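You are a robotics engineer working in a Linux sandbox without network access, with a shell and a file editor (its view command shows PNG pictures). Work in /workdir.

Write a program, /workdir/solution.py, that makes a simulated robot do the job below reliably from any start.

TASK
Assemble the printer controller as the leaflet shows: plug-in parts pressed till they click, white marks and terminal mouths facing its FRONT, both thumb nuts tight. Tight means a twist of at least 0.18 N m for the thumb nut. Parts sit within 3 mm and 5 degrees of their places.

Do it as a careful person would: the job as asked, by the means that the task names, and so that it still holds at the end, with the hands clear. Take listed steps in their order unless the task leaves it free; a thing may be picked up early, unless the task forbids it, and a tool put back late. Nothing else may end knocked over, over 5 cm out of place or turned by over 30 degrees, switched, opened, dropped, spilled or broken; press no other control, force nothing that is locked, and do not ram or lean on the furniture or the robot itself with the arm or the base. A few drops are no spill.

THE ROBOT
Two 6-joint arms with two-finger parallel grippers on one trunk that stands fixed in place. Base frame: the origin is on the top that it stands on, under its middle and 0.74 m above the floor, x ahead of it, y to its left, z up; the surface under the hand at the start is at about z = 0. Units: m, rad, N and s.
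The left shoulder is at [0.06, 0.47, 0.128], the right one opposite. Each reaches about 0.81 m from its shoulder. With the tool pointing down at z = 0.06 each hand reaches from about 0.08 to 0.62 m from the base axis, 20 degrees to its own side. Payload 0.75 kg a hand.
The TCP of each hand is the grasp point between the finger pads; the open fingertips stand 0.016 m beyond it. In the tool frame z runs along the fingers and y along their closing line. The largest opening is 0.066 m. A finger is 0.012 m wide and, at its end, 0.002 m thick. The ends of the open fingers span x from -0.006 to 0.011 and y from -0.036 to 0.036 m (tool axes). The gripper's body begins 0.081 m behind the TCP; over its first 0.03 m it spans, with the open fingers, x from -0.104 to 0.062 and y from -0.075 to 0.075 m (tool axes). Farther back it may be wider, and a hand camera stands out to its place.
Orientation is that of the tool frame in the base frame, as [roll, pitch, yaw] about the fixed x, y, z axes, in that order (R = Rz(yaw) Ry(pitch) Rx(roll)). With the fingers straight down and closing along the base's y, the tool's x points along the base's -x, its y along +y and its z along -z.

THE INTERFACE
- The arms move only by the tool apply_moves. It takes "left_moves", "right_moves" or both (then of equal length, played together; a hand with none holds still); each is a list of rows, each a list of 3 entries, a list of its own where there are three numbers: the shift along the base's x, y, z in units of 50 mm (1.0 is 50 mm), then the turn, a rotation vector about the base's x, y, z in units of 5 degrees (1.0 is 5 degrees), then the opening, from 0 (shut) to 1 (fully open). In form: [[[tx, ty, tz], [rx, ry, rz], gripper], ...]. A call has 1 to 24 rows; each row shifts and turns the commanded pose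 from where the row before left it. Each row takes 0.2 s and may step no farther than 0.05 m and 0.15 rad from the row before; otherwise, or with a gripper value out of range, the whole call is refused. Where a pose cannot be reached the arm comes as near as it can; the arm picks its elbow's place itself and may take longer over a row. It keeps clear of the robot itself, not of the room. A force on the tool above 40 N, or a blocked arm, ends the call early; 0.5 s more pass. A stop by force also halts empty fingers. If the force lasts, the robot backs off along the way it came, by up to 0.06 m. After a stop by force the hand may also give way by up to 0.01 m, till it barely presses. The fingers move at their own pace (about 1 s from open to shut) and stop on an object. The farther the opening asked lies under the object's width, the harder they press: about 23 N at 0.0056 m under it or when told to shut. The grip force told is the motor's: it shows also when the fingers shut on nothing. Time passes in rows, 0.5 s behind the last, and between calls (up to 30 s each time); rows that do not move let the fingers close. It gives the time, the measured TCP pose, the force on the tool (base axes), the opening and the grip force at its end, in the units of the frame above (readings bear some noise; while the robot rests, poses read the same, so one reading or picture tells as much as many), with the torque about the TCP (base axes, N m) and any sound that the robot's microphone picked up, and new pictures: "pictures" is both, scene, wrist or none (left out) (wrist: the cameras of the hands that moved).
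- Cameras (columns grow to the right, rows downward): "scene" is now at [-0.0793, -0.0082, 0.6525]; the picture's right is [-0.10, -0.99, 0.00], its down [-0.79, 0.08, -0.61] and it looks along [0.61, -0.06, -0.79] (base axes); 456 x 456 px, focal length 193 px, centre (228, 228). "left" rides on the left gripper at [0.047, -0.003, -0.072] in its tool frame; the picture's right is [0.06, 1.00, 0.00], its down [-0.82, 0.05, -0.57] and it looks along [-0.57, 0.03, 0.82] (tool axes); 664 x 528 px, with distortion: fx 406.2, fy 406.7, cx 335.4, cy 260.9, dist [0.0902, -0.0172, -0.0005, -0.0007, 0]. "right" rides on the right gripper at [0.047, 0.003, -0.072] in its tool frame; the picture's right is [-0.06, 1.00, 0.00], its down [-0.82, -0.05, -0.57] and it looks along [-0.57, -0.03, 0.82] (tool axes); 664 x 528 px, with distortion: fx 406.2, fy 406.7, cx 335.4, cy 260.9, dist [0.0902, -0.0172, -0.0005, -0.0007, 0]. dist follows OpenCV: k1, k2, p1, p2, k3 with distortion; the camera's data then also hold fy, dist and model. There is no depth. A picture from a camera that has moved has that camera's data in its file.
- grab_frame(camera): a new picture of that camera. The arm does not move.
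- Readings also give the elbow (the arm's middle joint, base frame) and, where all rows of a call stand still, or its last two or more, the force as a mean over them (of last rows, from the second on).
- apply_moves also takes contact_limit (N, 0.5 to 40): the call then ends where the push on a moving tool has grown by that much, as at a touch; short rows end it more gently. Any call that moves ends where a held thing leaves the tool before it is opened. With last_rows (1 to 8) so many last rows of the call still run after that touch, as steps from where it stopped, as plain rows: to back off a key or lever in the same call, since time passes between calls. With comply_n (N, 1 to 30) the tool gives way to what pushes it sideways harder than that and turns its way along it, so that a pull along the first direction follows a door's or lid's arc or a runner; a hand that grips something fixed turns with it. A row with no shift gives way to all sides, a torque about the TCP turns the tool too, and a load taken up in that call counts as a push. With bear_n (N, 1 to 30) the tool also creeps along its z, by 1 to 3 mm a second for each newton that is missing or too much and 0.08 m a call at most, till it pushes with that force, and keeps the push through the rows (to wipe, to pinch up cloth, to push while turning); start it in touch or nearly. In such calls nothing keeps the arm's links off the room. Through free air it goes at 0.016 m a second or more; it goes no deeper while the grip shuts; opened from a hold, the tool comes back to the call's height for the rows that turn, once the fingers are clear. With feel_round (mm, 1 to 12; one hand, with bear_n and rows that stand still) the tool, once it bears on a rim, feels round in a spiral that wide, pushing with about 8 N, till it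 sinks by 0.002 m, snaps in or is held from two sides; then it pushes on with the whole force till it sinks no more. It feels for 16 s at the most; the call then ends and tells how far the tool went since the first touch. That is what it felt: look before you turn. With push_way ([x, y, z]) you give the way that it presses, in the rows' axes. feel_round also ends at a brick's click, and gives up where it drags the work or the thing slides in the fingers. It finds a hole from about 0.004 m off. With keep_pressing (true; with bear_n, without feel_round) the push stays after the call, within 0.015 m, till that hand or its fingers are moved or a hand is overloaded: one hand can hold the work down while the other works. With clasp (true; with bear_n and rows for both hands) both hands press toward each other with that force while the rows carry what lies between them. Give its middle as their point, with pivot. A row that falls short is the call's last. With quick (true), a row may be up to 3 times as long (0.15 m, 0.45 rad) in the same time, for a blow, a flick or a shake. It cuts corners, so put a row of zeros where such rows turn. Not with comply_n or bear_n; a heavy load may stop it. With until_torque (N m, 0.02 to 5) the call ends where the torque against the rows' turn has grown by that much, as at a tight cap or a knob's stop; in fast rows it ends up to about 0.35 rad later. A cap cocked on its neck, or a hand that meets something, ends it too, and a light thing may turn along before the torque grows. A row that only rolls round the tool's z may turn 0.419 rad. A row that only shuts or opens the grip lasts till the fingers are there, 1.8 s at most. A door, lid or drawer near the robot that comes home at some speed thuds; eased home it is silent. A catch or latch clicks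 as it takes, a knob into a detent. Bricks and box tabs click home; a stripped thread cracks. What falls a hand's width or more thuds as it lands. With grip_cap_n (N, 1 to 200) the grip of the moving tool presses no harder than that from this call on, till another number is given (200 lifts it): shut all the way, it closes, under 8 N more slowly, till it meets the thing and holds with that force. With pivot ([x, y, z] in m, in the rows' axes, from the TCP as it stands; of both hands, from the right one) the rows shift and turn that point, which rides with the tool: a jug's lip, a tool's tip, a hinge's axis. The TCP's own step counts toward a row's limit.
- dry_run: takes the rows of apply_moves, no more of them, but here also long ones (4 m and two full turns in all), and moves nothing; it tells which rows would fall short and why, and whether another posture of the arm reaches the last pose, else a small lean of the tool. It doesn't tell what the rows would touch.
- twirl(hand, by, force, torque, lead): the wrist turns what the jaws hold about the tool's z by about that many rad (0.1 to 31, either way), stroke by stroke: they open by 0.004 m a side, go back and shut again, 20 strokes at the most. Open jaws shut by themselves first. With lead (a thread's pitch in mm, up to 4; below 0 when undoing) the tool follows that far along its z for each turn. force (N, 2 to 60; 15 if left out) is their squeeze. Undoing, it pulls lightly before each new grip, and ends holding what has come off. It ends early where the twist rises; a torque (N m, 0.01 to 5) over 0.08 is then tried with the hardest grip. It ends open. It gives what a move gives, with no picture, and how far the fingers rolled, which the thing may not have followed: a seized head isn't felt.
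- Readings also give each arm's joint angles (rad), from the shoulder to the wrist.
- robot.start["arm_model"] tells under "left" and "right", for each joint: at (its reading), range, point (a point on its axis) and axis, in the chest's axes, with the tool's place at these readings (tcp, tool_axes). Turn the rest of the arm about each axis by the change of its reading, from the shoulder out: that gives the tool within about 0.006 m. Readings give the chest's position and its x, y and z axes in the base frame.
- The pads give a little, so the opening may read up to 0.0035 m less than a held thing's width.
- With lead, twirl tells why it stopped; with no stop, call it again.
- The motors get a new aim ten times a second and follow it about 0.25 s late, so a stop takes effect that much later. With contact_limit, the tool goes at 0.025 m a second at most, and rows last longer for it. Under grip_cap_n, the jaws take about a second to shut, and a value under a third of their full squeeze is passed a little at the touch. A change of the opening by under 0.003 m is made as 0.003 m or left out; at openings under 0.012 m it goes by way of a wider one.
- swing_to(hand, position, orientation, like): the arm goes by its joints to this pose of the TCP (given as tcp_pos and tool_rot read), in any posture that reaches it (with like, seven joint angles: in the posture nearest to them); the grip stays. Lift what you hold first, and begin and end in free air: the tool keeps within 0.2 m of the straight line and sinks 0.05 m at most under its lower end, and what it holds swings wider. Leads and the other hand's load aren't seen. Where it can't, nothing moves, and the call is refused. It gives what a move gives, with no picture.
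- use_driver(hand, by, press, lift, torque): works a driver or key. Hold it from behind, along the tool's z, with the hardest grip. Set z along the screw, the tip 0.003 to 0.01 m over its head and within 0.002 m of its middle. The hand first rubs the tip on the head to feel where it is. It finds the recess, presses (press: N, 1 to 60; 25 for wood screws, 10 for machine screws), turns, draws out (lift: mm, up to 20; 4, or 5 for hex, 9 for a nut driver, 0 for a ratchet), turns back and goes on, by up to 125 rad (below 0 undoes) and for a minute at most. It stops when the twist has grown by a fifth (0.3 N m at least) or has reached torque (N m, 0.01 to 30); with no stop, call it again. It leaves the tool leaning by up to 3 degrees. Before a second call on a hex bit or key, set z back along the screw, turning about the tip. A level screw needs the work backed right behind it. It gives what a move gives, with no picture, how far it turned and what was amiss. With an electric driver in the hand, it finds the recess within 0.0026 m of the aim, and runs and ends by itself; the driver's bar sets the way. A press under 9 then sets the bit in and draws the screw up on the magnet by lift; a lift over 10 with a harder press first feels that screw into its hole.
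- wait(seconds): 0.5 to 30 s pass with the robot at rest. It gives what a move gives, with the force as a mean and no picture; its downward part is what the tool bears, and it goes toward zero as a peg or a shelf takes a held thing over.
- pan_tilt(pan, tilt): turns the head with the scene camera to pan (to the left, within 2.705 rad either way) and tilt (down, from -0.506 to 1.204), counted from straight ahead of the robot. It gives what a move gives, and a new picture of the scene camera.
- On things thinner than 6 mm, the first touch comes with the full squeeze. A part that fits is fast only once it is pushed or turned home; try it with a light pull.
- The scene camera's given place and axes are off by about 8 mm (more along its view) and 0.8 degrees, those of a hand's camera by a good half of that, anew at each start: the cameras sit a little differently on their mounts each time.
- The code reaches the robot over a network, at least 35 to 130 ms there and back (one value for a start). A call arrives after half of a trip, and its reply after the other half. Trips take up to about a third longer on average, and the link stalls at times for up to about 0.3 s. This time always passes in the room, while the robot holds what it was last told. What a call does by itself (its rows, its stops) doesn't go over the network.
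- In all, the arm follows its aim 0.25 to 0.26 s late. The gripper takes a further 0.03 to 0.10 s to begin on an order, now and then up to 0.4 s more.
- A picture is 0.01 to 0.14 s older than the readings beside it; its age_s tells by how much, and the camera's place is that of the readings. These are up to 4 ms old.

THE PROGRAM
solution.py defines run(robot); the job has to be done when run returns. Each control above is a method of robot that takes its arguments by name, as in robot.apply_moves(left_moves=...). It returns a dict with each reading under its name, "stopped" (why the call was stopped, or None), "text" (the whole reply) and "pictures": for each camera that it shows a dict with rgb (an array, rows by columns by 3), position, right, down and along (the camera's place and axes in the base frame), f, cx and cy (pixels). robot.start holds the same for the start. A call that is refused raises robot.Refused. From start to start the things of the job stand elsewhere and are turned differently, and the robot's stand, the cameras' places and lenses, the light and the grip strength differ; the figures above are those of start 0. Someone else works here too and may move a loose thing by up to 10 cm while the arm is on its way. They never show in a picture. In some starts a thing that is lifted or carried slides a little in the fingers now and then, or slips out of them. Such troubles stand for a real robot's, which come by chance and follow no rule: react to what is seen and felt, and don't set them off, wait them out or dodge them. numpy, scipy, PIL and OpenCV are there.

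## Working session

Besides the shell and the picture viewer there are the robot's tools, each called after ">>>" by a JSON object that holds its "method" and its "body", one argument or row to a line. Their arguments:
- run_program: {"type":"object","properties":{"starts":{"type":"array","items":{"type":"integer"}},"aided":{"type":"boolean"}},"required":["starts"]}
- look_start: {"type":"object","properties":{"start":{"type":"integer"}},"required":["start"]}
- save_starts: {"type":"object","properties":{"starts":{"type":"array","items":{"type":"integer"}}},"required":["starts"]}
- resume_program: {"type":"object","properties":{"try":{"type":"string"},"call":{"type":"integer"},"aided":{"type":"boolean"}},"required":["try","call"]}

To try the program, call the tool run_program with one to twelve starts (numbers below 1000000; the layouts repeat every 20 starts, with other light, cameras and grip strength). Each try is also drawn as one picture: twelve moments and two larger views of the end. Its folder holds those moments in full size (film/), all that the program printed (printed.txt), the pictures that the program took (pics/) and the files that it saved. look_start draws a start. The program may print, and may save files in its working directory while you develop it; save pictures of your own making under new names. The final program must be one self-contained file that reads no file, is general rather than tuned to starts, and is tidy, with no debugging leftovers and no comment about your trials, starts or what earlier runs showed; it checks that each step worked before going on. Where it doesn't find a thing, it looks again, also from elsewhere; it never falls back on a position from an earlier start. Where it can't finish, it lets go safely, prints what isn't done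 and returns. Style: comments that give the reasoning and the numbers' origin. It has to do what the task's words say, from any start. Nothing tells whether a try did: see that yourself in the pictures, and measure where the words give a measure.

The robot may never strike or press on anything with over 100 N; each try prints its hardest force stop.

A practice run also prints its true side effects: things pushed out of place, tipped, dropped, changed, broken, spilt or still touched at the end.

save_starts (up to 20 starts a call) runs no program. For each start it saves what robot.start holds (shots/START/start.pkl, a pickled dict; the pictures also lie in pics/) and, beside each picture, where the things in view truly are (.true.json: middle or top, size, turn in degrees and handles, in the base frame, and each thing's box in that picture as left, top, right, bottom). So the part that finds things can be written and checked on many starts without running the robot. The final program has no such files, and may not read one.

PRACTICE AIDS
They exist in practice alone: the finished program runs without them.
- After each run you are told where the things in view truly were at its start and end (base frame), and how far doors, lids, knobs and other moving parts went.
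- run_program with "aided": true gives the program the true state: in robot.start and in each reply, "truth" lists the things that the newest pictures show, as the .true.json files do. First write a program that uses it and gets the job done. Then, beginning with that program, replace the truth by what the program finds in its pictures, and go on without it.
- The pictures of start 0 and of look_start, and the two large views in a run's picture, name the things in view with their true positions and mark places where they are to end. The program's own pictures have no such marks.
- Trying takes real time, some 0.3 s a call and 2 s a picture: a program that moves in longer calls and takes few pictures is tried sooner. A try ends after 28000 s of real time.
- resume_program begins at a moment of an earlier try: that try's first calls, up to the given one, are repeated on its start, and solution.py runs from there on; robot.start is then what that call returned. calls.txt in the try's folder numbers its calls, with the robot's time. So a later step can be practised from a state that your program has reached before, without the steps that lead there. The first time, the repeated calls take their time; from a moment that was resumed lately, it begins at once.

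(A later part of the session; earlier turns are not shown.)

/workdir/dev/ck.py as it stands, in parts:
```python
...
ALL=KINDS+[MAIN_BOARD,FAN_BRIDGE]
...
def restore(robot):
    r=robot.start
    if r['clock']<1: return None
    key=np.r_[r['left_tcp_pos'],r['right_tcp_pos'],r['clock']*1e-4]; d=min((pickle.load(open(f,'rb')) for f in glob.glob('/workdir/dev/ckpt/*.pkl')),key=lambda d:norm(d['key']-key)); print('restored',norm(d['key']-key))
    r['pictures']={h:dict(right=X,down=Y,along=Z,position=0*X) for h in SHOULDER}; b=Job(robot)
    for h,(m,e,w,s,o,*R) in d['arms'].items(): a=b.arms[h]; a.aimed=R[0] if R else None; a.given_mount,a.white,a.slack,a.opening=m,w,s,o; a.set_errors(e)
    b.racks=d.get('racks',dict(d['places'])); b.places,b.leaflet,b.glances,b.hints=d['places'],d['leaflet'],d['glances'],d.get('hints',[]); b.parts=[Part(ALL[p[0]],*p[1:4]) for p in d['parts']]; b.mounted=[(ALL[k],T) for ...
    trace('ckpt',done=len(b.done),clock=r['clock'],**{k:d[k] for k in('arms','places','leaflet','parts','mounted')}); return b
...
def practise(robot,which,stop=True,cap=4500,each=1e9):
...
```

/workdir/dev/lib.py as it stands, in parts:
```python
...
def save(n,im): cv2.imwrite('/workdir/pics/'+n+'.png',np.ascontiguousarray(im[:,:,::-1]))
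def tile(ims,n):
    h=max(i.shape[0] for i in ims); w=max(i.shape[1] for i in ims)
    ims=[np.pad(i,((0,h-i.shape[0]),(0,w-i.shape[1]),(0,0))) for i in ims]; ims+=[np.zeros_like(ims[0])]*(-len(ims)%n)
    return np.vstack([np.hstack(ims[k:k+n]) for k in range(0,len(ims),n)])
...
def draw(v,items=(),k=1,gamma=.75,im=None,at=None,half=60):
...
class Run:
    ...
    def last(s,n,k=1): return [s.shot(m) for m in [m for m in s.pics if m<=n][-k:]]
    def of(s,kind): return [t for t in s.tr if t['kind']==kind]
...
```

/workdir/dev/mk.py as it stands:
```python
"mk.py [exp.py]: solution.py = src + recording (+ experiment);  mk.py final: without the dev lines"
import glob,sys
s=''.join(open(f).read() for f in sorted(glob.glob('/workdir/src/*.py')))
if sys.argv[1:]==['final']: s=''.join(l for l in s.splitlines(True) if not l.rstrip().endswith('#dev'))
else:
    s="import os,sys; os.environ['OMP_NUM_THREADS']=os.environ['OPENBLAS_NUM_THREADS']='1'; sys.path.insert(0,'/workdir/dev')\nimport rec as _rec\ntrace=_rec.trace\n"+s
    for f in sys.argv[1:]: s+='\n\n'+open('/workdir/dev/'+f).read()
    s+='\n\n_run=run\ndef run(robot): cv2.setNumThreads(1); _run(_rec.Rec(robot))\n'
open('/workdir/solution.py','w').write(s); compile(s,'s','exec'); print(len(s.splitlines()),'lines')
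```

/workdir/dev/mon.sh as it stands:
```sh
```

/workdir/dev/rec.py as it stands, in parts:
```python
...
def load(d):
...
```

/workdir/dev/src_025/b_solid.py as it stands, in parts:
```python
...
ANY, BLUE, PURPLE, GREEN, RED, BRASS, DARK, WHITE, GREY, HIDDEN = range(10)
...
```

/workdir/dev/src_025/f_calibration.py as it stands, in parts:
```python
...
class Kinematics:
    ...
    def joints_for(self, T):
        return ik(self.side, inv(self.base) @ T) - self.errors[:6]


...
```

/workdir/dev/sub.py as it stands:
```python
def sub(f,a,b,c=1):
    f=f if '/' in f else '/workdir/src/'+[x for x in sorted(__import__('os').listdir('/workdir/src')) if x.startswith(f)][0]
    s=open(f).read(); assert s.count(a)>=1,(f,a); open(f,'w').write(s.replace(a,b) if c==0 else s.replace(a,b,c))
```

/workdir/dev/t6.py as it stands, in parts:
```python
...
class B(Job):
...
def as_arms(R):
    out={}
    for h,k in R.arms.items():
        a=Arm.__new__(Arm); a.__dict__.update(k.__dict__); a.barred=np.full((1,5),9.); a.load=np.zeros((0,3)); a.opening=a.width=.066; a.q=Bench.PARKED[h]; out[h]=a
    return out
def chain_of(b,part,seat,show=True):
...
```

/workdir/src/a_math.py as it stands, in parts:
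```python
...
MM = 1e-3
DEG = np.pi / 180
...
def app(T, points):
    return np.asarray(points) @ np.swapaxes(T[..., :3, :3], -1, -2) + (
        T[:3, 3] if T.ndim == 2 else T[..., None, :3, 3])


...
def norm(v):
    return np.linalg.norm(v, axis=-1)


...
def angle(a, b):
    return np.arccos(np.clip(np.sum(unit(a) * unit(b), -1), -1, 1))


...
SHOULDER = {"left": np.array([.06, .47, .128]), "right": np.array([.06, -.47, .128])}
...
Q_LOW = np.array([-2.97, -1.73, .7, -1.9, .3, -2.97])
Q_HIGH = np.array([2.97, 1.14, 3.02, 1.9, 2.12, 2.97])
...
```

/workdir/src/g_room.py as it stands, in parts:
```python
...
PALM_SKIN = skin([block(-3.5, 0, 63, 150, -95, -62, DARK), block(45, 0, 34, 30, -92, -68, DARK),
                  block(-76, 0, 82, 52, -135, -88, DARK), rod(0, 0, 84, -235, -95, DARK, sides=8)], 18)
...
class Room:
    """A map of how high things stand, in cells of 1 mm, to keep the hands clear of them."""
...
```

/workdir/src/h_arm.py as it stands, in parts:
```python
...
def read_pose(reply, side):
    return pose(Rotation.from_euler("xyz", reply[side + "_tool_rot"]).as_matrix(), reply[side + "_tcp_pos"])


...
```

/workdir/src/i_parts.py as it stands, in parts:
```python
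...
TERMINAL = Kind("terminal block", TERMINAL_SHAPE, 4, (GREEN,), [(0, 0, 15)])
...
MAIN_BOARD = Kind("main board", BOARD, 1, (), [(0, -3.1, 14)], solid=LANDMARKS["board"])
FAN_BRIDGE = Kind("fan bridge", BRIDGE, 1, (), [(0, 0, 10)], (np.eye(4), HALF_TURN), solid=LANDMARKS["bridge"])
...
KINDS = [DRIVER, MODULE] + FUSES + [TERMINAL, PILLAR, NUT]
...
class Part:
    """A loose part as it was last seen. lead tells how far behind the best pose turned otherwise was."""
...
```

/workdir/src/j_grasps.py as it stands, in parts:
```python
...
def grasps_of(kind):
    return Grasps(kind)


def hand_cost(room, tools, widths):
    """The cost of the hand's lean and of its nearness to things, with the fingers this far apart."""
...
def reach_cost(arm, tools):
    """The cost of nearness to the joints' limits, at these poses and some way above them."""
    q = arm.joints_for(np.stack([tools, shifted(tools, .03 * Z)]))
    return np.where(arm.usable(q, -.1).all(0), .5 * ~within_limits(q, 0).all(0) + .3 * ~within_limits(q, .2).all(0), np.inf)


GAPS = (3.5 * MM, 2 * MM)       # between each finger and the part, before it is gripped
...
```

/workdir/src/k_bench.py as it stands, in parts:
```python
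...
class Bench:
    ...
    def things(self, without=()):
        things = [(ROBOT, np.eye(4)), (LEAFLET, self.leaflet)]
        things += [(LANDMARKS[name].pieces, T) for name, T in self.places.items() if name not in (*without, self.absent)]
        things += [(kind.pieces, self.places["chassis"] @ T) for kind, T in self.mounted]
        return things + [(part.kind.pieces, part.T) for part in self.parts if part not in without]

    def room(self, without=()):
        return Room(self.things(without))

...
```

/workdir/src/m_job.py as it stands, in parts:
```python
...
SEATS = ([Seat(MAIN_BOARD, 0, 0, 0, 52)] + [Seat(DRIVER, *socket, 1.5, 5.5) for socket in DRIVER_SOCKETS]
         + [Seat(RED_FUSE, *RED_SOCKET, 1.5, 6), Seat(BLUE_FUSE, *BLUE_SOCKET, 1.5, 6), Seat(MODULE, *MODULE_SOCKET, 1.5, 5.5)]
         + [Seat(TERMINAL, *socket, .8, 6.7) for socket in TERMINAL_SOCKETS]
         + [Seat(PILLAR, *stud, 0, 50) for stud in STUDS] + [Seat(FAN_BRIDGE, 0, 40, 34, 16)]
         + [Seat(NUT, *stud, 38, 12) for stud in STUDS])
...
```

```bash
cd /workdir/dev; cat > t15.py <<'E'
from t6 import *
import lib
R=Run('028_start12'); ck=R.of('ckpt')[-1]; ALL=KINDS+[MAIN_BOARD,FAN_BRIDGE]
b=B(as_arms(R),dict(ck['places']),[],R.leaflet); b.mounted=[(ALL[k],T) for k,T in ck['mounted']]
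st=R.of('stock')[-1]; T=st['parts'][0][1]; part=Part(TERMINAL,T); print(T.round(3),len(b.mounted)); print('kit',b.places['kit'].round(3))
seat=SEATS[len(b.mounted)]
print(chain_of(b,part,seat))
g=grasps_of(TERMINAL); tools=T@g.tools; room=b.room([part]); arm=b.right
lean=angle(tools[:,:3,2],-Z); ok=lean<56*DEG; print('steep',ok.sum())
rc=reach_cost(arm,tools); print('reach',(ok&np.isfinite(rc)).sum())
palm=app(tools,PALM_SKIN); d=norm((palm-SHOULDER['right'])[...,:2]); d=np.where(palm[...,2]<.19,d,1).min(1)
d2=norm((palm-.04*tools[:,None,:3,2]-SHOULDER['right'])[...,:2]); d2=np.where((palm-.04*tools[:,None,:3,2])[...,2]<.19,d2,1).min(1)
nr=Room(b.things([part])[1:]); hc=hand_cost(nr,tools,g.widths+2*GAPS[1])
k=np.flatnonzero(ok&np.isfinite(rc)&np.isfinite(hc)); k=k[np.argsort(-np.minimum(d,d2)[k])]
for i in k[:25]: print(i,'lean %.0f'%(lean[i]/DEG),'z',tools[i,:3,2].round(2),'x',tools[i,:3,0].round(2),'w %.1f area %d'%(g.widths[i]/MM,g.areas[i]),'d %.0f %.0f'%(d[i]/MM,d2[i]/MM),'hc %.1f rc %.1f'%(hc[i],rc[i]),arm.joints_for(tools[i]).round(2))
print(Q_LOW,Q_HIGH)
sh=R.last(st['n'],3); save('a',tile([draw(s,[(TERMINAL.solid,T)]) for s in sh[:2]],2))
E
python t15.py
```

```text
[[-0.66  0.    0.75  0.15]
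 [ 0.75  0.    0.66 -0.39]
 [ 0.    1.   -0.    0.01]
 [ 0.    0.    0.    1.  ]] 12
kit [[ 0.02  1.    0.    0.29]
 [-1.    0.02  0.    0.01]
 [ 0.    0.    1.    0.01]
 [ 0.    0.    0.    1.  ]]
NONE
steep 692
reach 476
2057 lean 53 z [-0.52  0.6  -0.61] x [ 0.4  -0.46 -0.79] w 21.8 area 34 d 73 95 hc 2.4 rc 0.3 [-0.19  0.15  2.6   0.54  1.31 -2.82]
2053 lean 53 z [-0.52  0.6  -0.61] x [ 0.4  -0.46 -0.79] w 21.8 area 30 d 72 94 hc 2.1 rc 0.3 [-0.19  0.14  2.6   0.54  1.32 -2.81]
2049 lean 53 z [-0.52  0.6  -0.61] x [ 0.4  -0.46 -0.79] w 21.8 area 19 d 72 93 hc 1.7 rc 0.3 [-0.18  0.13  2.61  0.54  1.32 -2.81]
2054 lean 53 z [-0.52  0.6  -0.61] x [ 0.4  -0.46 -0.79] w 21.8 area 47 d 71 92 hc 2.4 rc 0.3 [-0.18  0.14  2.61  0.55  1.31 -2.82]
2050 lean 53 z [-0.52  0.6  -0.61] x [ 0.4  -0.46 -0.79] w 21.8 area 24 d 71 91 hc 2.0 rc 0.3 [-0.17  0.13  2.61  0.55  1.31 -2.81]
1478 lean 38 z [-0.4   0.46 -0.79] x [-0.52  0.6   0.61] w 21.8 area 31 d 68 82 hc 1.0 rc 0.0 [-0.08 -0.07  2.67  0.49  1.16  0.49]
2045 lean 45 z [-0.47  0.53 -0.71] x [ 0.47 -0.53 -0.71] w 21.8 area 32 d 68 85 hc 1.6 rc 0.0 [-0.13  0.02  2.64  0.52  1.24 -2.73]
1479 lean 38 z [-0.4   0.46 -0.79] x [-0.52  0.6   0.61] w 21.8 area 48 d 67 81 hc 1.3 rc 0.0 [-0.07 -0.07  2.68  0.5   1.15  0.49]
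2041 lean 45 z [-0.47  0.53 -0.71] x [ 0.47 -0.53 -0.71] w 21.8 area 30 d 67 83 hc 1.6 rc 0.0 [-0.13  0.01  2.65  0.53  1.25 -2.73]
1482 lean 38 z [-0.4   0.46 -0.79] x [-0.52  0.6   0.61] w 21.8 area 32 d 67 81 hc 1.3 rc 0.0 [-0.07 -0.08  2.68  0.49  1.17  0.5 ]
2037 lean 45 z [-0.47  0.53 -0.71] x [ 0.47 -0.53 -0.71] w 21.8 area 13 d 67 82 hc 1.6 rc 0.0 [-0.12 -0.    2.65  0.53  1.25 -2.72]
1486 lean 38 z [-0.4   0.46 -0.79] x [-0.52  0.6   0.61] w 21.8 area 12 d 66 80 hc 1.3 rc 0.0 [-0.06 -0.09  2.68  0.5   1.17  0.51]
1467 lean 30 z [-0.33  0.38 -0.87] x [-0.57  0.65  0.5 ] w 21.8 area 28 d 64 73 hc 0.7 rc 0.0 [ 0.01 -0.19  2.71  0.45  1.1   0.62]
2033 lean 38 z [-0.4   0.46 -0.79] x [ 0.52 -0.6  -0.61] w 21.8 area 32 d 64 75 hc 1.0 rc 0.0 [-0.06 -0.1   2.68  0.5   1.18 -2.63]
1468 lean 30 z [-0.33  0.38 -0.87] x [-0.57  0.65  0.5 ] w 21.8 area 48 d 64 72 hc 1.0 rc 0.0 [ 0.02 -0.18  2.71  0.46  1.09  0.62]
1471 lean 30 z [-0.33  0.38 -0.87] x [-0.57  0.65  0.5 ] w 21.8 area 25 d 63 72 hc 1.0 rc 0.0 [ 0.02 -0.2   2.71  0.45  1.1   0.63]
2034 lean 38 z [-0.4   0.46 -0.79] x [ 0.52 -0.6  -0.61] w 21.8 area 49 d 63 74 hc 1.3 rc 0.0 [-0.05 -0.1   2.69  0.5   1.16 -2.63]
2029 lean 38 z [-0.4   0.46 -0.79] x [ 0.52 -0.6  -0.61] w 21.8 area 30 d 63 74 hc 1.3 rc 0.0 [-0.05 -0.11  2.68  0.5   1.18 -2.62]
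1456 lean 23 z [-0.25  0.29 -0.92] x [-0.61  0.7   0.38] w 21.8 area 21 d 62 66 hc 0.6 rc 0.0 [ 0.13 -0.3   2.74  0.38  1.03  0.79]
1457 lean 23 z [-0.25  0.29 -0.92] x [-0.61  0.7   0.38] w 21.8 area 49 d 61 66 hc 0.9 rc 0.0 [ 0.14 -0.29  2.74  0.39  1.02  0.79]
2022 lean 30 z [-0.33  0.38 -0.87] x [ 0.57 -0.65 -0.5 ] w 21.8 area 28 d 61 67 hc 0.7 rc 0.0 [ 0.04 -0.22  2.72  0.46  1.11 -2.49]
2023 lean 30 z [-0.33  0.38 -0.87] x [ 0.57 -0.65 -0.5 ] w 21.8 area 49 d 61 67 hc 1.0 rc 0.0 [ 0.05 -0.21  2.72  0.46  1.1  -2.49]
2018 lean 30 z [-0.33  0.38 -0.87] x [ 0.57 -0.65 -0.5 ] w 21.8 area 22 d 61 66 hc 1.0 rc 0.0 [ 0.05 -0.23  2.72  0.46  1.11 -2.48]
1426 lean 0 z [-0. -0. -1.] x [-0.66  0.75  0.  ] w 21.8 area 37 d 61 61 hc 0.6 rc 0.0 [ 0.66 -0.48  2.79 -0.02  0.9   1.6 ]
1435 lean 8 z [-0.09  0.1  -0.99] x [-0.65  0.75  0.13] w 21.8 area 10 d 61 61 hc 0.6 rc 0.0 [ 0.46 -0.46  2.78  0.15  0.93  1.28]
[-2.97 -1.73  0.7  -1.9   0.3  -2.97] [2.97 1.14 3.02 1.9  2.12 2.97]
```

View /workdir/pics/a.png

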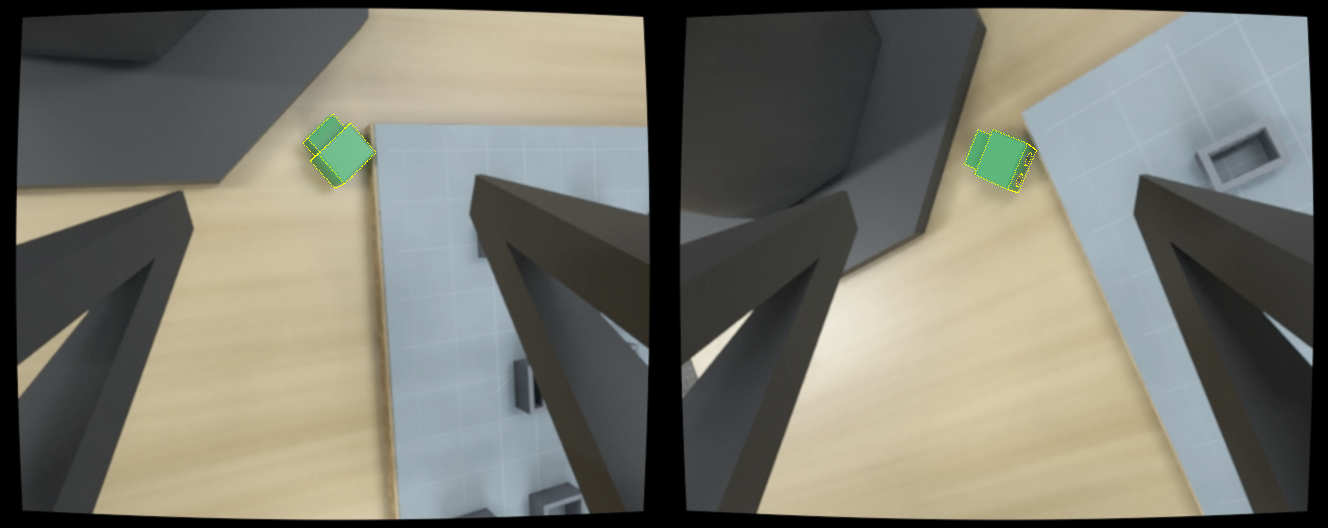

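```bash
cd /workdir/dev; cat ../src/c_models.py | sed -n 1,86p | cut -c1-220; cat > /tmp/e.py <<'E'
from sub import sub
sub('i_parts','(GREEN,), [(0, 0, 15)])','(GREEN,), [(0, 0, 15), (0, 0, 9), (0, 0, 4)])')
E
PYTHONPATH=. python /tmp/e.py; time python t15.py | sed -n 9,22p
```

```text
# ----------------------------------------------------------------- models
# The sizes (mm) are those of the parts' outlines as the cameras see them; rounded
# edges make some up to 0.5 mm smaller than the parts. Frames: x to the right and
# y to the back as seen from the FRONT, z up.
HALF_TURN = pose(about(Z, np.pi))
KIT_TOP = 9 * MM
POCKETS = ([(155 + 46 * k, 30, 23, 25) for k in range(5)] + [(175, -35, 22, 28)]
           + [(x, -35, 9, 21) for x in (250, 305)] + [(165 + 50 * k, -100, 20, 14) for k in range(4)])
KIT = ([block(0, 0, 740, 300, -9, 0, GREY), block(-5, -137.5, 110, 15, 0, .05, WHITE)]
       + [wall for x, y, wide, deep in POCKETS for wall in walls(x, y, wide + .3, deep + .3, 2.3, 0, 9, DARK)]
       + [rod(x, 100, 5, 0, 9, HIDDEN, sides=6) for x in (160, 210, 265, 325)]
       # The rails on which the main board and the fan bridge lie.
       + [block(x, y, 6.5, deep, 0, 10, HIDDEN) for x, y, deep in
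          ((-186, -62.5, 101), (-316, -62.5, 101), (-196, 85, 41), (-306, 85, 41))])
LEAFLET = moved([block(0, 0, 426, 2, 0, 305, WHITE)], pose(about(X, -29 * DEG)))

STUDS = [(-84, 40), (84, 40)]
DRIVER_SOCKETS = [(x, 42) for x in (-54, -27, 0, 27, 54)]
TERMINAL_SOCKETS = [(x, -44) for x in (-54, -18, 18, 54)]
MODULE_SOCKET, RED_SOCKET, BLUE_SOCKET = (-66, -2), (46, -2), (74, -2)

CHASSIS = ([block(0, 0, 216, 148, 0, 6, DARK)] + walls(0, 0, 200, 132.3, 3.3, 6, 16.5, DARK)
           + [block(0, y, 186, 7.2, 6, 13, DARK) for y in (-54.6, 0, 54.6)]
           + [rod(*stud, 13.1, 6, 13, BRASS, sides=6) for stud in STUDS]
           + [rod(*stud, 5.6, 13, 65, GREY) for stud in STUDS])


def mark(x, y, wide, deep, z):
    return block(x, y, wide, deep, z, z + .05, WHITE)


def fins(y, count, pitch, thick, deep, z0, z1, z2, material):
    """A heat sink: its base reaches from z0 to z1, its fins up to z2."""
    return [block(0, y, (count - 1) * pitch + thick, deep, z0, z1, material)] + [
        block((k - (count - 1) / 2) * pitch, y, thick, deep, z1, z2, material) for k in range(count)]


# The main board's origin lies in its top face.
BOARD = ([block(0, 0, 192, 124, -2, 0, GREEN), block(-35, -3, 14.4, 14.4, 0, .6, DARK)]
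         + [wall for socket in DRIVER_SOCKETS for wall in walls(*socket, 22, 23.8, 2, 0, 7, DARK)]
         + [mark(x, 28.3, 14.4, 3.6, 0) for x, _ in DRIVER_SOCKETS]
         + walls(*MODULE_SOCKET, 20.8, 26.8, 2, 0, 7, DARK) + [mark(-66, -17, 14.4, 3.6, 0)]
         + walls(*RED_SOCKET, 8.2, 20, 1.8, 0, 7.5, RED) + walls(*BLUE_SOCKET, 8.2, 20, 1.8, 0, 7.5, BLUE)
         + [wall for socket in TERMINAL_SOCKETS for wall in walls(*socket, 19.2, 13.1, 1.8, 0, 7.5, GREEN)]
         + [rod(*stud, 7.3, 0, .05, GREY) for stud in STUDS] + [rod(x, -44, 7, 0, 9, DARK) for x in (-84, 84)]
         + fins(-3.1, 9, 4.3, 1.8, 17.8, 0, 4.6, 22, GREY))
BRIDGE = ([block(0, 0, 192, 44, 0, 4, RED), block(0, 0, 40, 40, 4, 16, DARK), rod(0, 0, 13.5, 4, 16.05, GREY)]
          + [rod(x, 0, 7.5, 0, 4.05, GREY) for x, _ in STUDS])
LANDMARKS = {"kit": Solid(KIT, 2.5), "chassis": Solid(CHASSIS, 2.5), "board": Solid(BOARD, 2), "bridge": Solid(BRIDGE, 1.5)}

# The small parts have their origin in the middle of their lower end.
DRIVER_SHAPE = ([block(0, 0, 17, 19, 0, 6, DARK), block(0, 0, 21.1, 24.9, 6, 7.7, PURPLE), mark(0, -10.3, 14.3, 4, 7.7)]
                + fins(1.4, 5, 3.18, 1.45, 14.7, 7.7, 11, 20.3, BLUE))
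MODULE_SHAPE = [block(0, 0, 16, 22, 0, 6, DARK), block(0, 0, 22, 28.9, 6, 7.7, BLUE), mark(0, -12.4, 14.2, 4, 7.7),
                block(0, 1.85, 17.5, 19.8, 7.7, 17.2, GREY)]
TERMINAL_SHAPE = ([block(0, 0, 17.55, 12.7, 6.75, 21.2, GREEN), block(0, 0, 13.75, 7.6, 0, 6.75, GREEN)]
                  + [block(x, -6.35, 5, .1, 10.8, 16.4, DARK) for x in (-4.2, 4.2)]
                  + [rod(x, 0, 5.05, 20, 21.75, GREY) for x in (-4.2, 4.2)])
PILLAR_SHAPE = [rod(0, 0, 14, 0, 34, WHITE), rod(0, 0, 6.6, -.05, 34.05, GREY)]
NUT_SHAPE = [rod(0, 0, 25.4, 5, 15, DARK), rod(0, 0, 14, 0, 5, DARK), rod(0, 0, 9.1, -.05, 15.05, BRASS),
             rod(0, 0, 6.2, -.1, 15.1, GREY)]


def fuse_shape(colour):
    return [block(0, 0, 5.4, 18.55, 6.35, 18.55, colour), block(0, 0, 2.3, 5.2, 2.35, 6.35, colour)] + [
        block(0, y, 1, 4.85, 0, 6.35, GREY) for y in (-5, 5)]


def finger_section(z, width):
    """A finger's cross-section at the tool's z: it widens from its tip toward the slide."""
    back = 16 - z
    return outline(-1.6 - .366 * back, 8.5 + .172 * back,
                   width / 2 + .1 * back, width / 2 + 1.5 + .52 * back, z)


def fingers(width):
    """Both fingers in the tool frame at this opening (mm). Only their ends have clear edges."""
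    a = np.arange(16) * np.pi / 8
    ring = np.c_[15.5 + 9.5 * np.cos(a), np.full(16, width / 2), -43 - 9.5 * np.sin(a)]
    one = [loft(finger_section(-24, width), finger_section(16, width), DARK),
           loft(finger_section(-62, width), finger_section(-24, width), HIDDEN),
           loft(ring + [0, 5, 0], ring + [0, 60, 0], HIDDEN, True),
           block(-2, width / 2 + 38, 50, 60, -64, -46, HIDDEN)]
    return one + [(lo[::-1] * [1, -1, 1], hi[::-1] * [1, -1, 1], m, s) for lo, hi, m, s in one]
9.7r w18 30>15 t75 | 4.1r w18 37>52 t0 | 0.0r w13 0>0!
steep 1998
reach 1411
9335 lean 38 z [-0.46 -0.4  -0.79] x [-0.6  -0.52  0.61] w 17.5 area 42 d 132 157 hc 1.7 rc 0.0 [ 0.7   0.09  2.43 -0.02  1.35  0.07]
9343 lean 30 z [-0.38 -0.33 -0.87] x [-0.65 -0.57  0.5 ] w 17.5 area 57 d 121 141 hc 1.0 rc 0.0 [ 0.7  -0.01  2.49 -0.02  1.25  0.07]
9347 lean 30 z [-0.38 -0.33 -0.87] x [-0.65 -0.57  0.5 ] w 17.5 area 30 d 119 139 hc 1.0 rc 0.0 [ 0.7  -0.02  2.5  -0.02  1.26  0.07]
9348 lean 30 z [-0.38 -0.33 -0.87] x [-0.65 -0.57  0.5 ] w 17.5 area 40 d 117 137 hc 1.0 rc 0.0 [ 0.7  -0.02  2.5  -0.02  1.25  0.07]
6309 lean 23 z [-0.29 -0.25 -0.92] x [-0.69 -0.61  0.38] w 17.5 area 46 d 110 125 hc 0.9 rc 0.0 [ 0.7  -0.12  2.55 -0.02  1.17  0.07]
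9355 lean 23 z [-0.29 -0.25 -0.92] x [-0.69 -0.61  0.38] w 17.5 area 41 d 107 123 hc 0.9 rc 0.0 [ 0.7  -0.13  2.56 -0.02  1.17  0.07]
9359 lean 23 z [-0.29 -0.25 -0.92] x [-0.69 -0.61  0.38] w 17.5 area 21 d 105 120 hc 0.3 rc 0.0 [ 0.7  -0.14  2.57 -0.02  1.17  0.07]
9360 lean 23 z [-0.29 -0.25 -0.92] x [-0.69 -0.61  0.38] w 17.5 area 28 d 104 119 hc 0.9 rc 0.0 [ 0.7  -0.13  2.58 -0.02  1.16  0.07]
6321 lean 15 z [-0.2  -0.17 -0.97] x [-0.73 -0.64  0.26] w 17.5 area 41 d 97 107 hc 0.7 rc 0.0 [ 0.7  -0.24  2.63 -0.02  1.08  0.07]
9363 lean 15 z [-0.2  -0.17 -0.97] x [-0.73 -0.64  0.26] w 17.5 area 53 d 97 107 hc 0.7 rc 0.0 [ 0.7  -0.24  2.63 -0.02  1.08  0.07]
9367 lean 15 z [-0.2  -0.17 -0.97] x [-0.73 -0.64  0.26] w 17.5 area 32 d 94 105 hc 0.7 rc 0.0 [ 0.7  -0.25  2.64 -0.02  1.08  0.07]
real	0m8.188s
user	0m6.904s
sys	0m1.252s
```

```bash
cd /workdir/dev; for s in 13 18 8 16; do echo $s; python tv.py 028_start$s | grep ckpt | tr '\n' ';'; echo; done; grep -n wait /workdir/runs/028_start13/calls.txt | head -12; sed -i "s/d.get('hints',\[\]);/[h for h in d.get('hints',[]) if len(h)==3];/" ck.py; cat > x4.py <<'E'
def run(robot):
    practise(robot,[0,13,14,15,16,17],False,1500,700)
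E
python mk.py ck.py x4.py; python lint.py
```

```text
13
97 ckpt 0 257.0;147 ckpt 1 354.1;199 ckpt 2 454.0;255 ckpt 3 548.8;303 ckpt 4 636.1;488 ckpt 4 1297.5;655 ckpt 4 1916.2;
18
94 ckpt 0 247.2;139 ckpt 1 327.3;190 ckpt 2 411.4;248 ckpt 3 516.2;299 ckpt 4 596.6;477 ckpt 4 1216.2;660 ckpt 4 1857.7;817 ckpt 5 2189.4;
8
98 ckpt 0 265.5;151 ckpt 1 352.4;200 ckpt 2 445.0;256 ckpt 3 543.4;311 ckpt 4 625.3;491 ckpt 4 1256.0;673 ckpt 4 1876.9;932 ckpt 5 2405.9;
16
103 ckpt 0 271.8;148 ckpt 1 345.5;196 ckpt 2 435.8;270 ckpt 3 585.8;415 ckpt 4 824.4;588 ckpt 4 1444.2;761 ckpt 4 2056.7;
4:4 7.0 s wait
97:97 257.0 s wait
147:147 354.1 s wait
199:199 454.0 s wait
255:255 548.8 s wait
303:303 636.1 s wait
488:488 1297.5 s wait
655:655 1916.2 s wait
2557 lines
unused local a in rod
unused local solid in find_leaflet
unused local group in adjust
unused local key in adjust
unused local change in sight_landmarks
unused local middle in skin
unused local rng in route
unused local arch in route
unused local colours in explain
unused local ground in find_parts
unused local chosen in find_parts
unused local half in hand_cost
unused local bare in calibrate
unused local side in calibrate
unused local things in evidence
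unused local tree in take_stock
unused local crowded in spots
unused layout
```

>>> {"method": "resume_program", "body": {
  "try": "028_start13",
  "call": 303,
  "aided": true
}}

```text
start 13: the program ran to its end; ended at 1412 s after 394 calls; force stops 0; side effects: none; picture: runs/029_start13/film.png
truly, at the start (base frame, m): controller chassis middle [0.358, -0.008, 0.042], turned 79.0 degrees; main board middle [0.228, 0.25, 0.031], turned -90.0 degrees; bridge pillar middle [0.39, -0.16, 0.026], turned -90.0 degrees; bridge pillar middle [0.398, -0.205, 0.026], turned -36.0 degrees; fan bridge middle [0.375, 0.25, 0.027], turned -90.0 degrees; motor driver middle [0.355, -0.162, 0.02], turned -88.0 degrees; motor driver middle [0.425, -0.162, 0.02], turned 169.0 degrees; motor driver middle [0.278, -0.316, 0.02], turned -109.0 degrees; motor driver middle [0.32, -0.293, 0.022], turned -90.0 degrees; motor driver middle [0.391, -0.368, 0.02], turned 161.0 degrees; network module middle [0.278, -0.172, 0.019], turned 1.0 degrees; flat fuse middle [0.353, -0.383, 0.003], turned 58.0 degrees; flat fuse middle [0.244, -0.367, 0.012], turned -97.0 degrees; terminal block middle [0.146, -0.157, 0.016], turned 89.0 degrees; terminal block middle [0.177, -0.336, 0.016], turned -137.0 degrees; terminal block middle [0.092, -0.215, 0.007], turned 159.0 degrees
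truly, at the end (base frame, m): controller chassis middle [0.351, -0.01, 0.042], turned 78.0 degrees; main board middle [0.351, -0.01, 0.035], turned 78.0 degrees; bridge pillar middle [0.329, 0.081, 0.042], turned -112.0 degrees; fan bridge middle [0.312, -0.002, 0.067], turned 78.0 degrees; motor driver middle [0.355, -0.162, 0.02], turned -88.0 degrees; motor driver middle [0.425, -0.162, 0.02], turned 169.0 degrees; motor driver middle [0.278, -0.316, 0.02], turned -110.0 degrees; motor driver middle [0.32, -0.293, 0.022], turned -90.0 degrees; motor driver middle [0.391, -0.368, 0.02], turned 161.0 degrees; network module middle [0.279, -0.173, 0.019], turned 0.0 degrees; flat fuse middle [0.353, -0.383, 0.003], turned 58.0 degrees; flat fuse middle [0.244, -0.367, 0.012], turned -97.0 degrees; terminal block middle [0.146, -0.157, 0.016], turned 89.0 degrees; terminal block middle [0.177, -0.336, 0.016], turned -138.0 degrees; terminal block middle [0.092, -0.215, 0.007], turned 159.0 degrees; terminal block middle [0.019, -0.324, 0.007], turned 171.0 degrees
restored 0.0004358898943540926
thumb nut: the chassis is not where it was
```

```bash
cd /workdir/dev; ls /workdir/runs | tail -3; python tv.py 029_start13 | cut -c1-220; cat /workdir/runs/029_start13/printed.txt
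```

```text
028_start6
028_start8
029_start13
0 ckpt 4 636.1
0 seat 16 thumb nut
61 stock 25 term 135,-156,15 t90 w1.19 a0.79 l0.4; term 88,-224,7 t90 w1.19 a0.86 l0.3; term 18,-335,7 t90 w1.02 a0.90 l0.4; term 185,-342,16 t90 w0.95 a0.79 l0.4; red  359,-372,4 t90 w1.18 a0.92 l1.0; moto 392,-365,11 t
68 stock 3 thum 391,-323,9 t0 w0.41 a0.55 l0.2
68 move thumb nut right final cost 0.3 tilt 0 lean 0/0 w 25.7 gap 3.5 tip [-2  0  3] y [0 1 0] z [ 0.  0. -1.]
72 before [-0.1 0.1 -0.0 | 0 -0 -0] a 0.69 n 253 
77 gripped 24.3 of 25.7 [-0.7 -0.  -1.6]
80 held [-0.1 -0.1 0.1 | -0 0 0] a 0.54 n 157 w 24.3 near 0.69
83 held [-0.1 -0.1 0.1 | -0 -0 0] a 0.59 n 170 w 24.3 near 0.64
87 held [-0.0 -0.0 0.0 | 0 -0 0] a 0.58 n 172 w 24.3 near 0.65
97 hover [0.1 -0.7 14.1 | 0 0 0] 
100 borne [0.3 0.2 4.9 | -0 -0 -0] 
106 stroke 3.1 [-0.2 -0.   0. ] 6 [ 0.1  0.2 -0.1 -0.1 -0.3 -0.3]
123 stroke 8.7 [-0.2  0.1  0. ] 9 [-0.1 -0.4 -0.3 -0.1  0.1  0.  -0.1  0.1 -0.2]
136 stroke 14.3 [-1.4 -0.3  0. ] 9 [-0.1  0.9  0.6  0.5  0.2  0.1 -0.4 -2.  -2.8]
151 stroke 19.9 [-3.2  0.3  0. ] 9 [-2.1 -1.4  0.   1.9  1.8  0.8 -0.8 -1.8 -2.2]
165 stroke 25.5 [-3.4 -0.3  0. ] 9 [ 0.1  0.5  0.7  0.3 -0.3 -0.7 -0.9 -0.6 -0.3]
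178 stroke 31.1 [-4.5 -0.8  0. ] 9 [ 0.2  0.3  0.8  0.4 -0.  -0.1 -1.1 -2.1 -2.3]
193 stroke 36.7 [-5.8 -1.4  0. ] 9 [-1.5 -0.   0.5  0.4 -0.4 -1.2 -1.7 -2.4 -3. ]
199 twist 0.26 q -1.43 lag 0.038 w 25.1 [-0.   0.  -0.2]
200 twist 0.35 q -1.39 lag 0.035 w 25.1 [-0.  -0.  -0.1]
201 twist 0.27 q -1.34 lag 0.033 w 25.1 [-0.2  0.2 -0.2]
208 chassis [-3.1 -1.4 0.8 | -0 -0 0] a 0.34 n 3809 
208 trouble the chassis is not where it was
216 result [-0.8 0.2 -0.1 | 1 -1 0] a 0.76 col 0
217 ckpt 5 1081.9
217 seat 17 thumb nut
223 stock 3 thum 390,-263,9 t0 w0.64 a0.64 l0.3
223 move thumb nut right via cost 2.3 tilt 0 lean 0/0 w 25.7 gap 3.5 tip [-2  0  3] y [0 1 0] z [ 0.  0. -1.]
227 before [-0.2 -0.0 0.2 | 0 0 0] a 0.65 n 255 
232 gripped 24.3 of 25.7 [-0.2  0.  -0. ]
235 held [-0.4 -0.0 -0.0 | -0 0 0] a 0.50 n 168 w 24.3 near 0.66
237 held [-0.4 0.0 -0.0 | -0 0 0] a 0.53 n 165 w 24.3 near 0.60
250 stock 3 thum 221,-0,9 t0 w0.77 a0.64 l0.4
250 move thumb nut left final cost 0.3 tilt 0 lean 0/0 w 25.7 gap 3.5 tip [-2  0  3] y [0 1 0] z [ 0.  0. -1.]
257 before [-0.2 0.6 0.3 | -0 -0 0] a 0.67 n 248 
266 gripped 25.1 of 25.7 [ 1.5  0.  -1.8]
269 held [-0.4 0.0 -0.0 | -0 0 0] a 0.59 n 165 w 25.1 near 0.52
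274 held [0.2 -0.1 -0.1 | -0 -0 -0] a 0.59 n 168 w 24.7 near 0.34
278 held [0.2 -0.1 -0.1 | -0 -0 -0] a 0.62 n 168 w 24.7 near 0.35
286 hover [-0.2 0.1 13.7 | 0 -0 -0] 
289 borne [0.3 0.0 5.1 | -0 0 0] 
298 stroke 5.1 [-0.   0.5  0. ] 9 [ 0.1  0.3  0.5  0.1 -0.2 -0.3 -0.7 -0.7 -0.6]
314 stroke 10.7 [-0.1  0.6  0. ] 9 [-0.1 -0.   0.1  0.2  0.1 -0.2 -0.1 -0.1 -0. ]
327 stroke 16.3 [0.  0.6 0. ] 9 [ 0.  -0.1 -0.1  0.2  0.1  0.   0.1  0.2  0. ]
342 stroke 21.9 [-0.6  1.   0. ] 9 [-0.2  0.1  0.7  0.2 -0.8 -1.4 -1.2 -0.5  0.2]
355 stroke 27.5 [-1.1  1.2  0. ] 9 [ 0.2  0.5  0.5  0.1 -0.2 -0.7 -0.5 -0.3  0.2]
370 stroke 33.1 [-1.7  1.4  0. ] 9 [ 0.1  0.1  0.2  0.1 -0.7 -1.2 -1.2 -0.5  0.1]
383 twist 0.24 q 2.75 lag 0.038 w 24.3 [-0. -0. -0.]
384 twist 0.37 q 2.77 lag 0.057 w 24.3 [ 0.2 -0.1  0. ]
385 twist 0.35 q 2.81 lag 0.056 w 24.7 [ 0.4 -0.3  0. ]
392 result [0.8 0.6 0.3 | -1 -1 0] a 0.72 col 0
393 ckpt 6 1407.8
restored 0.0004358898943540926
thumb nut: the chassis is not where it was
```

View /workdir/runs/029_start13/film.png

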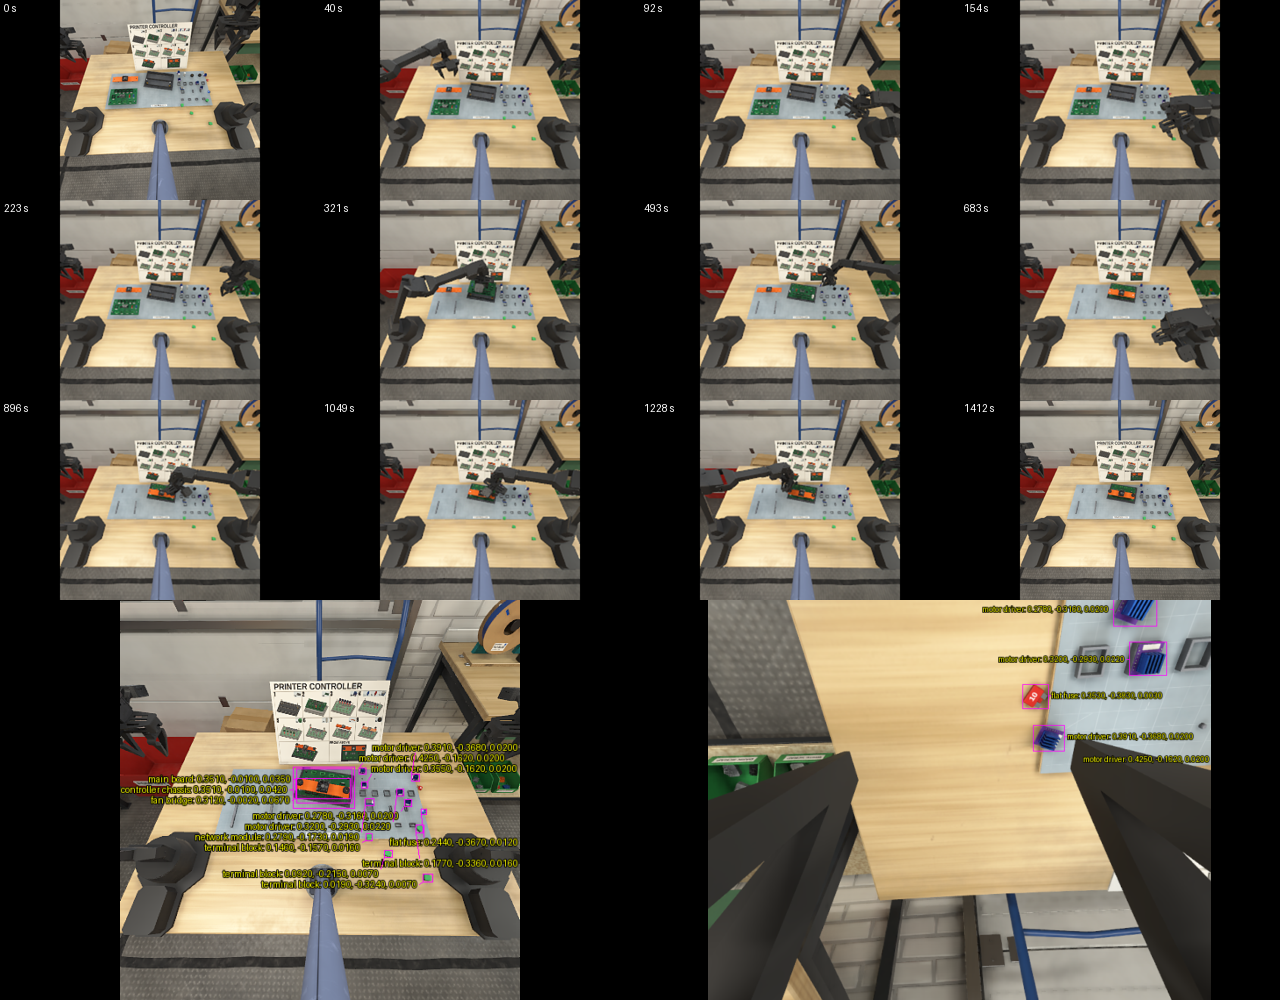

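```bash
cd /workdir/dev; cat > /tmp/q.py <<'E'
from lib import *
L=load('029_start13')
for r in L:
    for l in r.get('text','').splitlines():
        if l.startswith('heard'): print(r['n'],l)
for n in (216,215,214,392,391,390):
    for t in L[n].get('truth',[]):
        if 'nut' in t['name']: print(n,{k:v for k,v in t.items() if k!='box'})
tw=[(r['n'],-read_pose(r,h)[:3,2]@r[h+'_ft_torque']) for r in L[100:203] for h in ['right'] if 'right_ft_torque' in r]
print(' '.join('%d:%.2f'%t for t in tw))
print(L[-1]['real']-L[0]['real'],L[-1]['cpu']-L[0]['cpu'])
E
PYTHONPATH=. python /tmp/q.py; python tv.py 028_start10 660 | grep -E "move|stock|trouble|ckpt|result" | cut -c1-200 | head -50
```

```text
660 trouble HOPELESS too long
665 ckpt 4 1943.5
671 stock 3 red  298,-278,12 t90 w0.93 a0.67 l0.4
671 move red fuse right via cost 24.9 tilt 90 lean 7/6 w 18.5 gap 3.5 tip [-2  0 11] y [ 0 -1  0] z [-1.   0.   0.1]
700 stock 3 red  228,5,11 t90 w0.96 a0.64 l1.0
700 move red fuse left via cost 24.9 tilt 90 lean 8/7 w 18.5 gap 3.5 tip [-1  0 10] y [ 0 -1  0] z [-1.   0.  -0.1]
729 stock 3 red  228,-50,12 t92 w0.95 a0.77 l0.6
729 move red fuse right via cost 25.0 tilt 92 lean 4/0 w 18.5 gap 3.5 tip [ 1  0 11] y [0 1 0] z [-1.  0. -0.]
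758 stock 3 red  229,0,11 t90 w0.73 a0.62 l0.3
758 move red fuse right via cost 25.1 tilt 90 lean 7/8 w 18.5 gap 3.5 tip [ 1  0 10] y [ 0 -1  0] z [-1.   0.   0.1]
785 stock 3 red  142,-164,2 t89 w0.68 a0.74 l1.0
785 move red fuse right via cost 25.1 tilt 89 lean 1/0 w 18.5 gap 3.5 tip [-1  0 13] y [0 1 0] z [-1.  0. -0.]
810 stock 3 red  216,-52,11 t86 w0.81 a0.70 l0.4
810 move red fuse right via cost 25.0 tilt 86 lean 5/7 w 18.5 gap 3.5 tip [-1  0 10] y [0 1 0] z [-1.   0.  -0.1]
838 stock 3 red  159,-169,2 t90 w0.99 a0.71 l1.0
838 move red fuse right via cost 25.0 tilt 90 lean 0/0 w 18.5 gap 3.5 tip [-2  0 13] y [ 0 -1  0] z [-1.  0. -0.]
864 stock 3 red  227,-4,12 t95 w0.86 a0.65 l1.0
864 move red fuse left via cost 25.1 tilt 95 lean 5/0 w 18.5 gap 3.5 tip [ 1  0 11] y [ 0 -1  0] z [-1.  0. -0.]
896 stock 3 red  293,234,11 t90 w0.67 a0.68 l0.4
896 move red fuse left via cost 25.2 tilt 90 lean 0/0 w 18.5 gap 3.5 tip [-2  0 13] y [ 0 -1  0] z [-1.  0. -0.]
923 stock 3 red  212,5,11 t86 w0.70 a0.74 l0.3
923 move red fuse right via cost 25.1 tilt 86 lean 5/0 w 18.5 gap 3.5 tip [ 1  0 11] y [ 0 -1  0] z [-1.  0. -0.]
940 trouble CAPPEDTraceback (most recent call last):
  File "/tmp/q.py", line 1, in <module>
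    from lib import *
  File "/workdir/dev/lib.py", line 3, in <module>
    for _f in sorted(glob.glob('/workdir/src/*.py')): exec(compile(open(_f).read(),_f,'exec'))
                                                      ~~~~^^^^^^^^^^^^^^^^^^^^^^^^^^^^^^^^^^^^
  File "/workdir/src/a_math.py", line 4, in <module>
    import cv2
ModuleNotFoundError: No module named 'cv2'
```

```bash
cd /workdir/dev; cp /tmp/q.py q.py; python q.py; ls /workdir/runs | sed 's/_start/ /' | awk '{a[$1]=a[$1]" "$2} END{for(k in a) print k,a[k]}' | sort | tail -9
```

```text
100:-0.01 101:-0.03 102:-0.02 103:0.05 104:0.03 105:0.01 106:0.03 107:0.02 108:-0.03 109:-0.04 110:-0.03 111:-0.05 112:-0.00 113:0.03 114:0.01 115:0.03 116:0.04 117:0.10 118:0.01 119:0.02 120:0.09 121:-0.00 122:0.04 123:-0.01 124:0.02 125:-0.00 126:-0.02 127:-0.00 128:0.05 129:0.09 130:0.07 131:0.10 132:0.06 133:0.08 134:0.07 135:0.07 136:0.03 137:0.01 138:-0.03 139:-0.02 140:0.02 141:0.04 142:0.03 143:-0.01 144:0.07 145:0.05 146:0.10 147:0.09 148:0.05 149:0.11 150:0.04 151:0.06 152:-0.01 153:-0.01 154:-0.05 155:-0.01 156:-0.02 157:-0.05 158:-0.02 159:0.08 160:0.02 161:0.08 162:0.05 163:0.05 164:0.04 165:-0.00 166:0.02 167:-0.01 168:0.02 169:-0.03 170:-0.03 171:0.06 172:0.04 173:0.04 174:0.05 175:0.04 176:0.03 177:0.03 178:0.05 179:0.04 180:-0.01 181:-0.04 182:0.01 183:-0.01 184:-0.01 185:-0.04 186:0.12 187:0.07 188:0.06 189:0.03 190:0.03 191:0.07 192:0.06 193:0.06 194:0.01 195:-0.01 196:0.00 197:0.08 198:-0.00 199:0.26 200:0.35 201:0.27 202:-0.06
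1543.0293123722076 38.390837831
021  6
022  6
023  6
024  6
025  1 10 13 2 4 8
026  12
027  1 10 12 13 16 17 18 2 5 6 8 9
028  10 12 13 16 17 18 2 5 6 8
029  13
```

```bash
cd /workdir/dev; cat > x4.py <<'E'
def run(robot):
    practise(robot,range(18),False,4600,800)
E
python mk.py ck.py x4.py; rm -f ckpt/*_tmp; free -m | head -2; pgrep -f mon.sh
```

```text
2557 lines
               total        used        free      shared  buff/cache   available
Mem:            3987         378        3503          13         352        3608
8357
```

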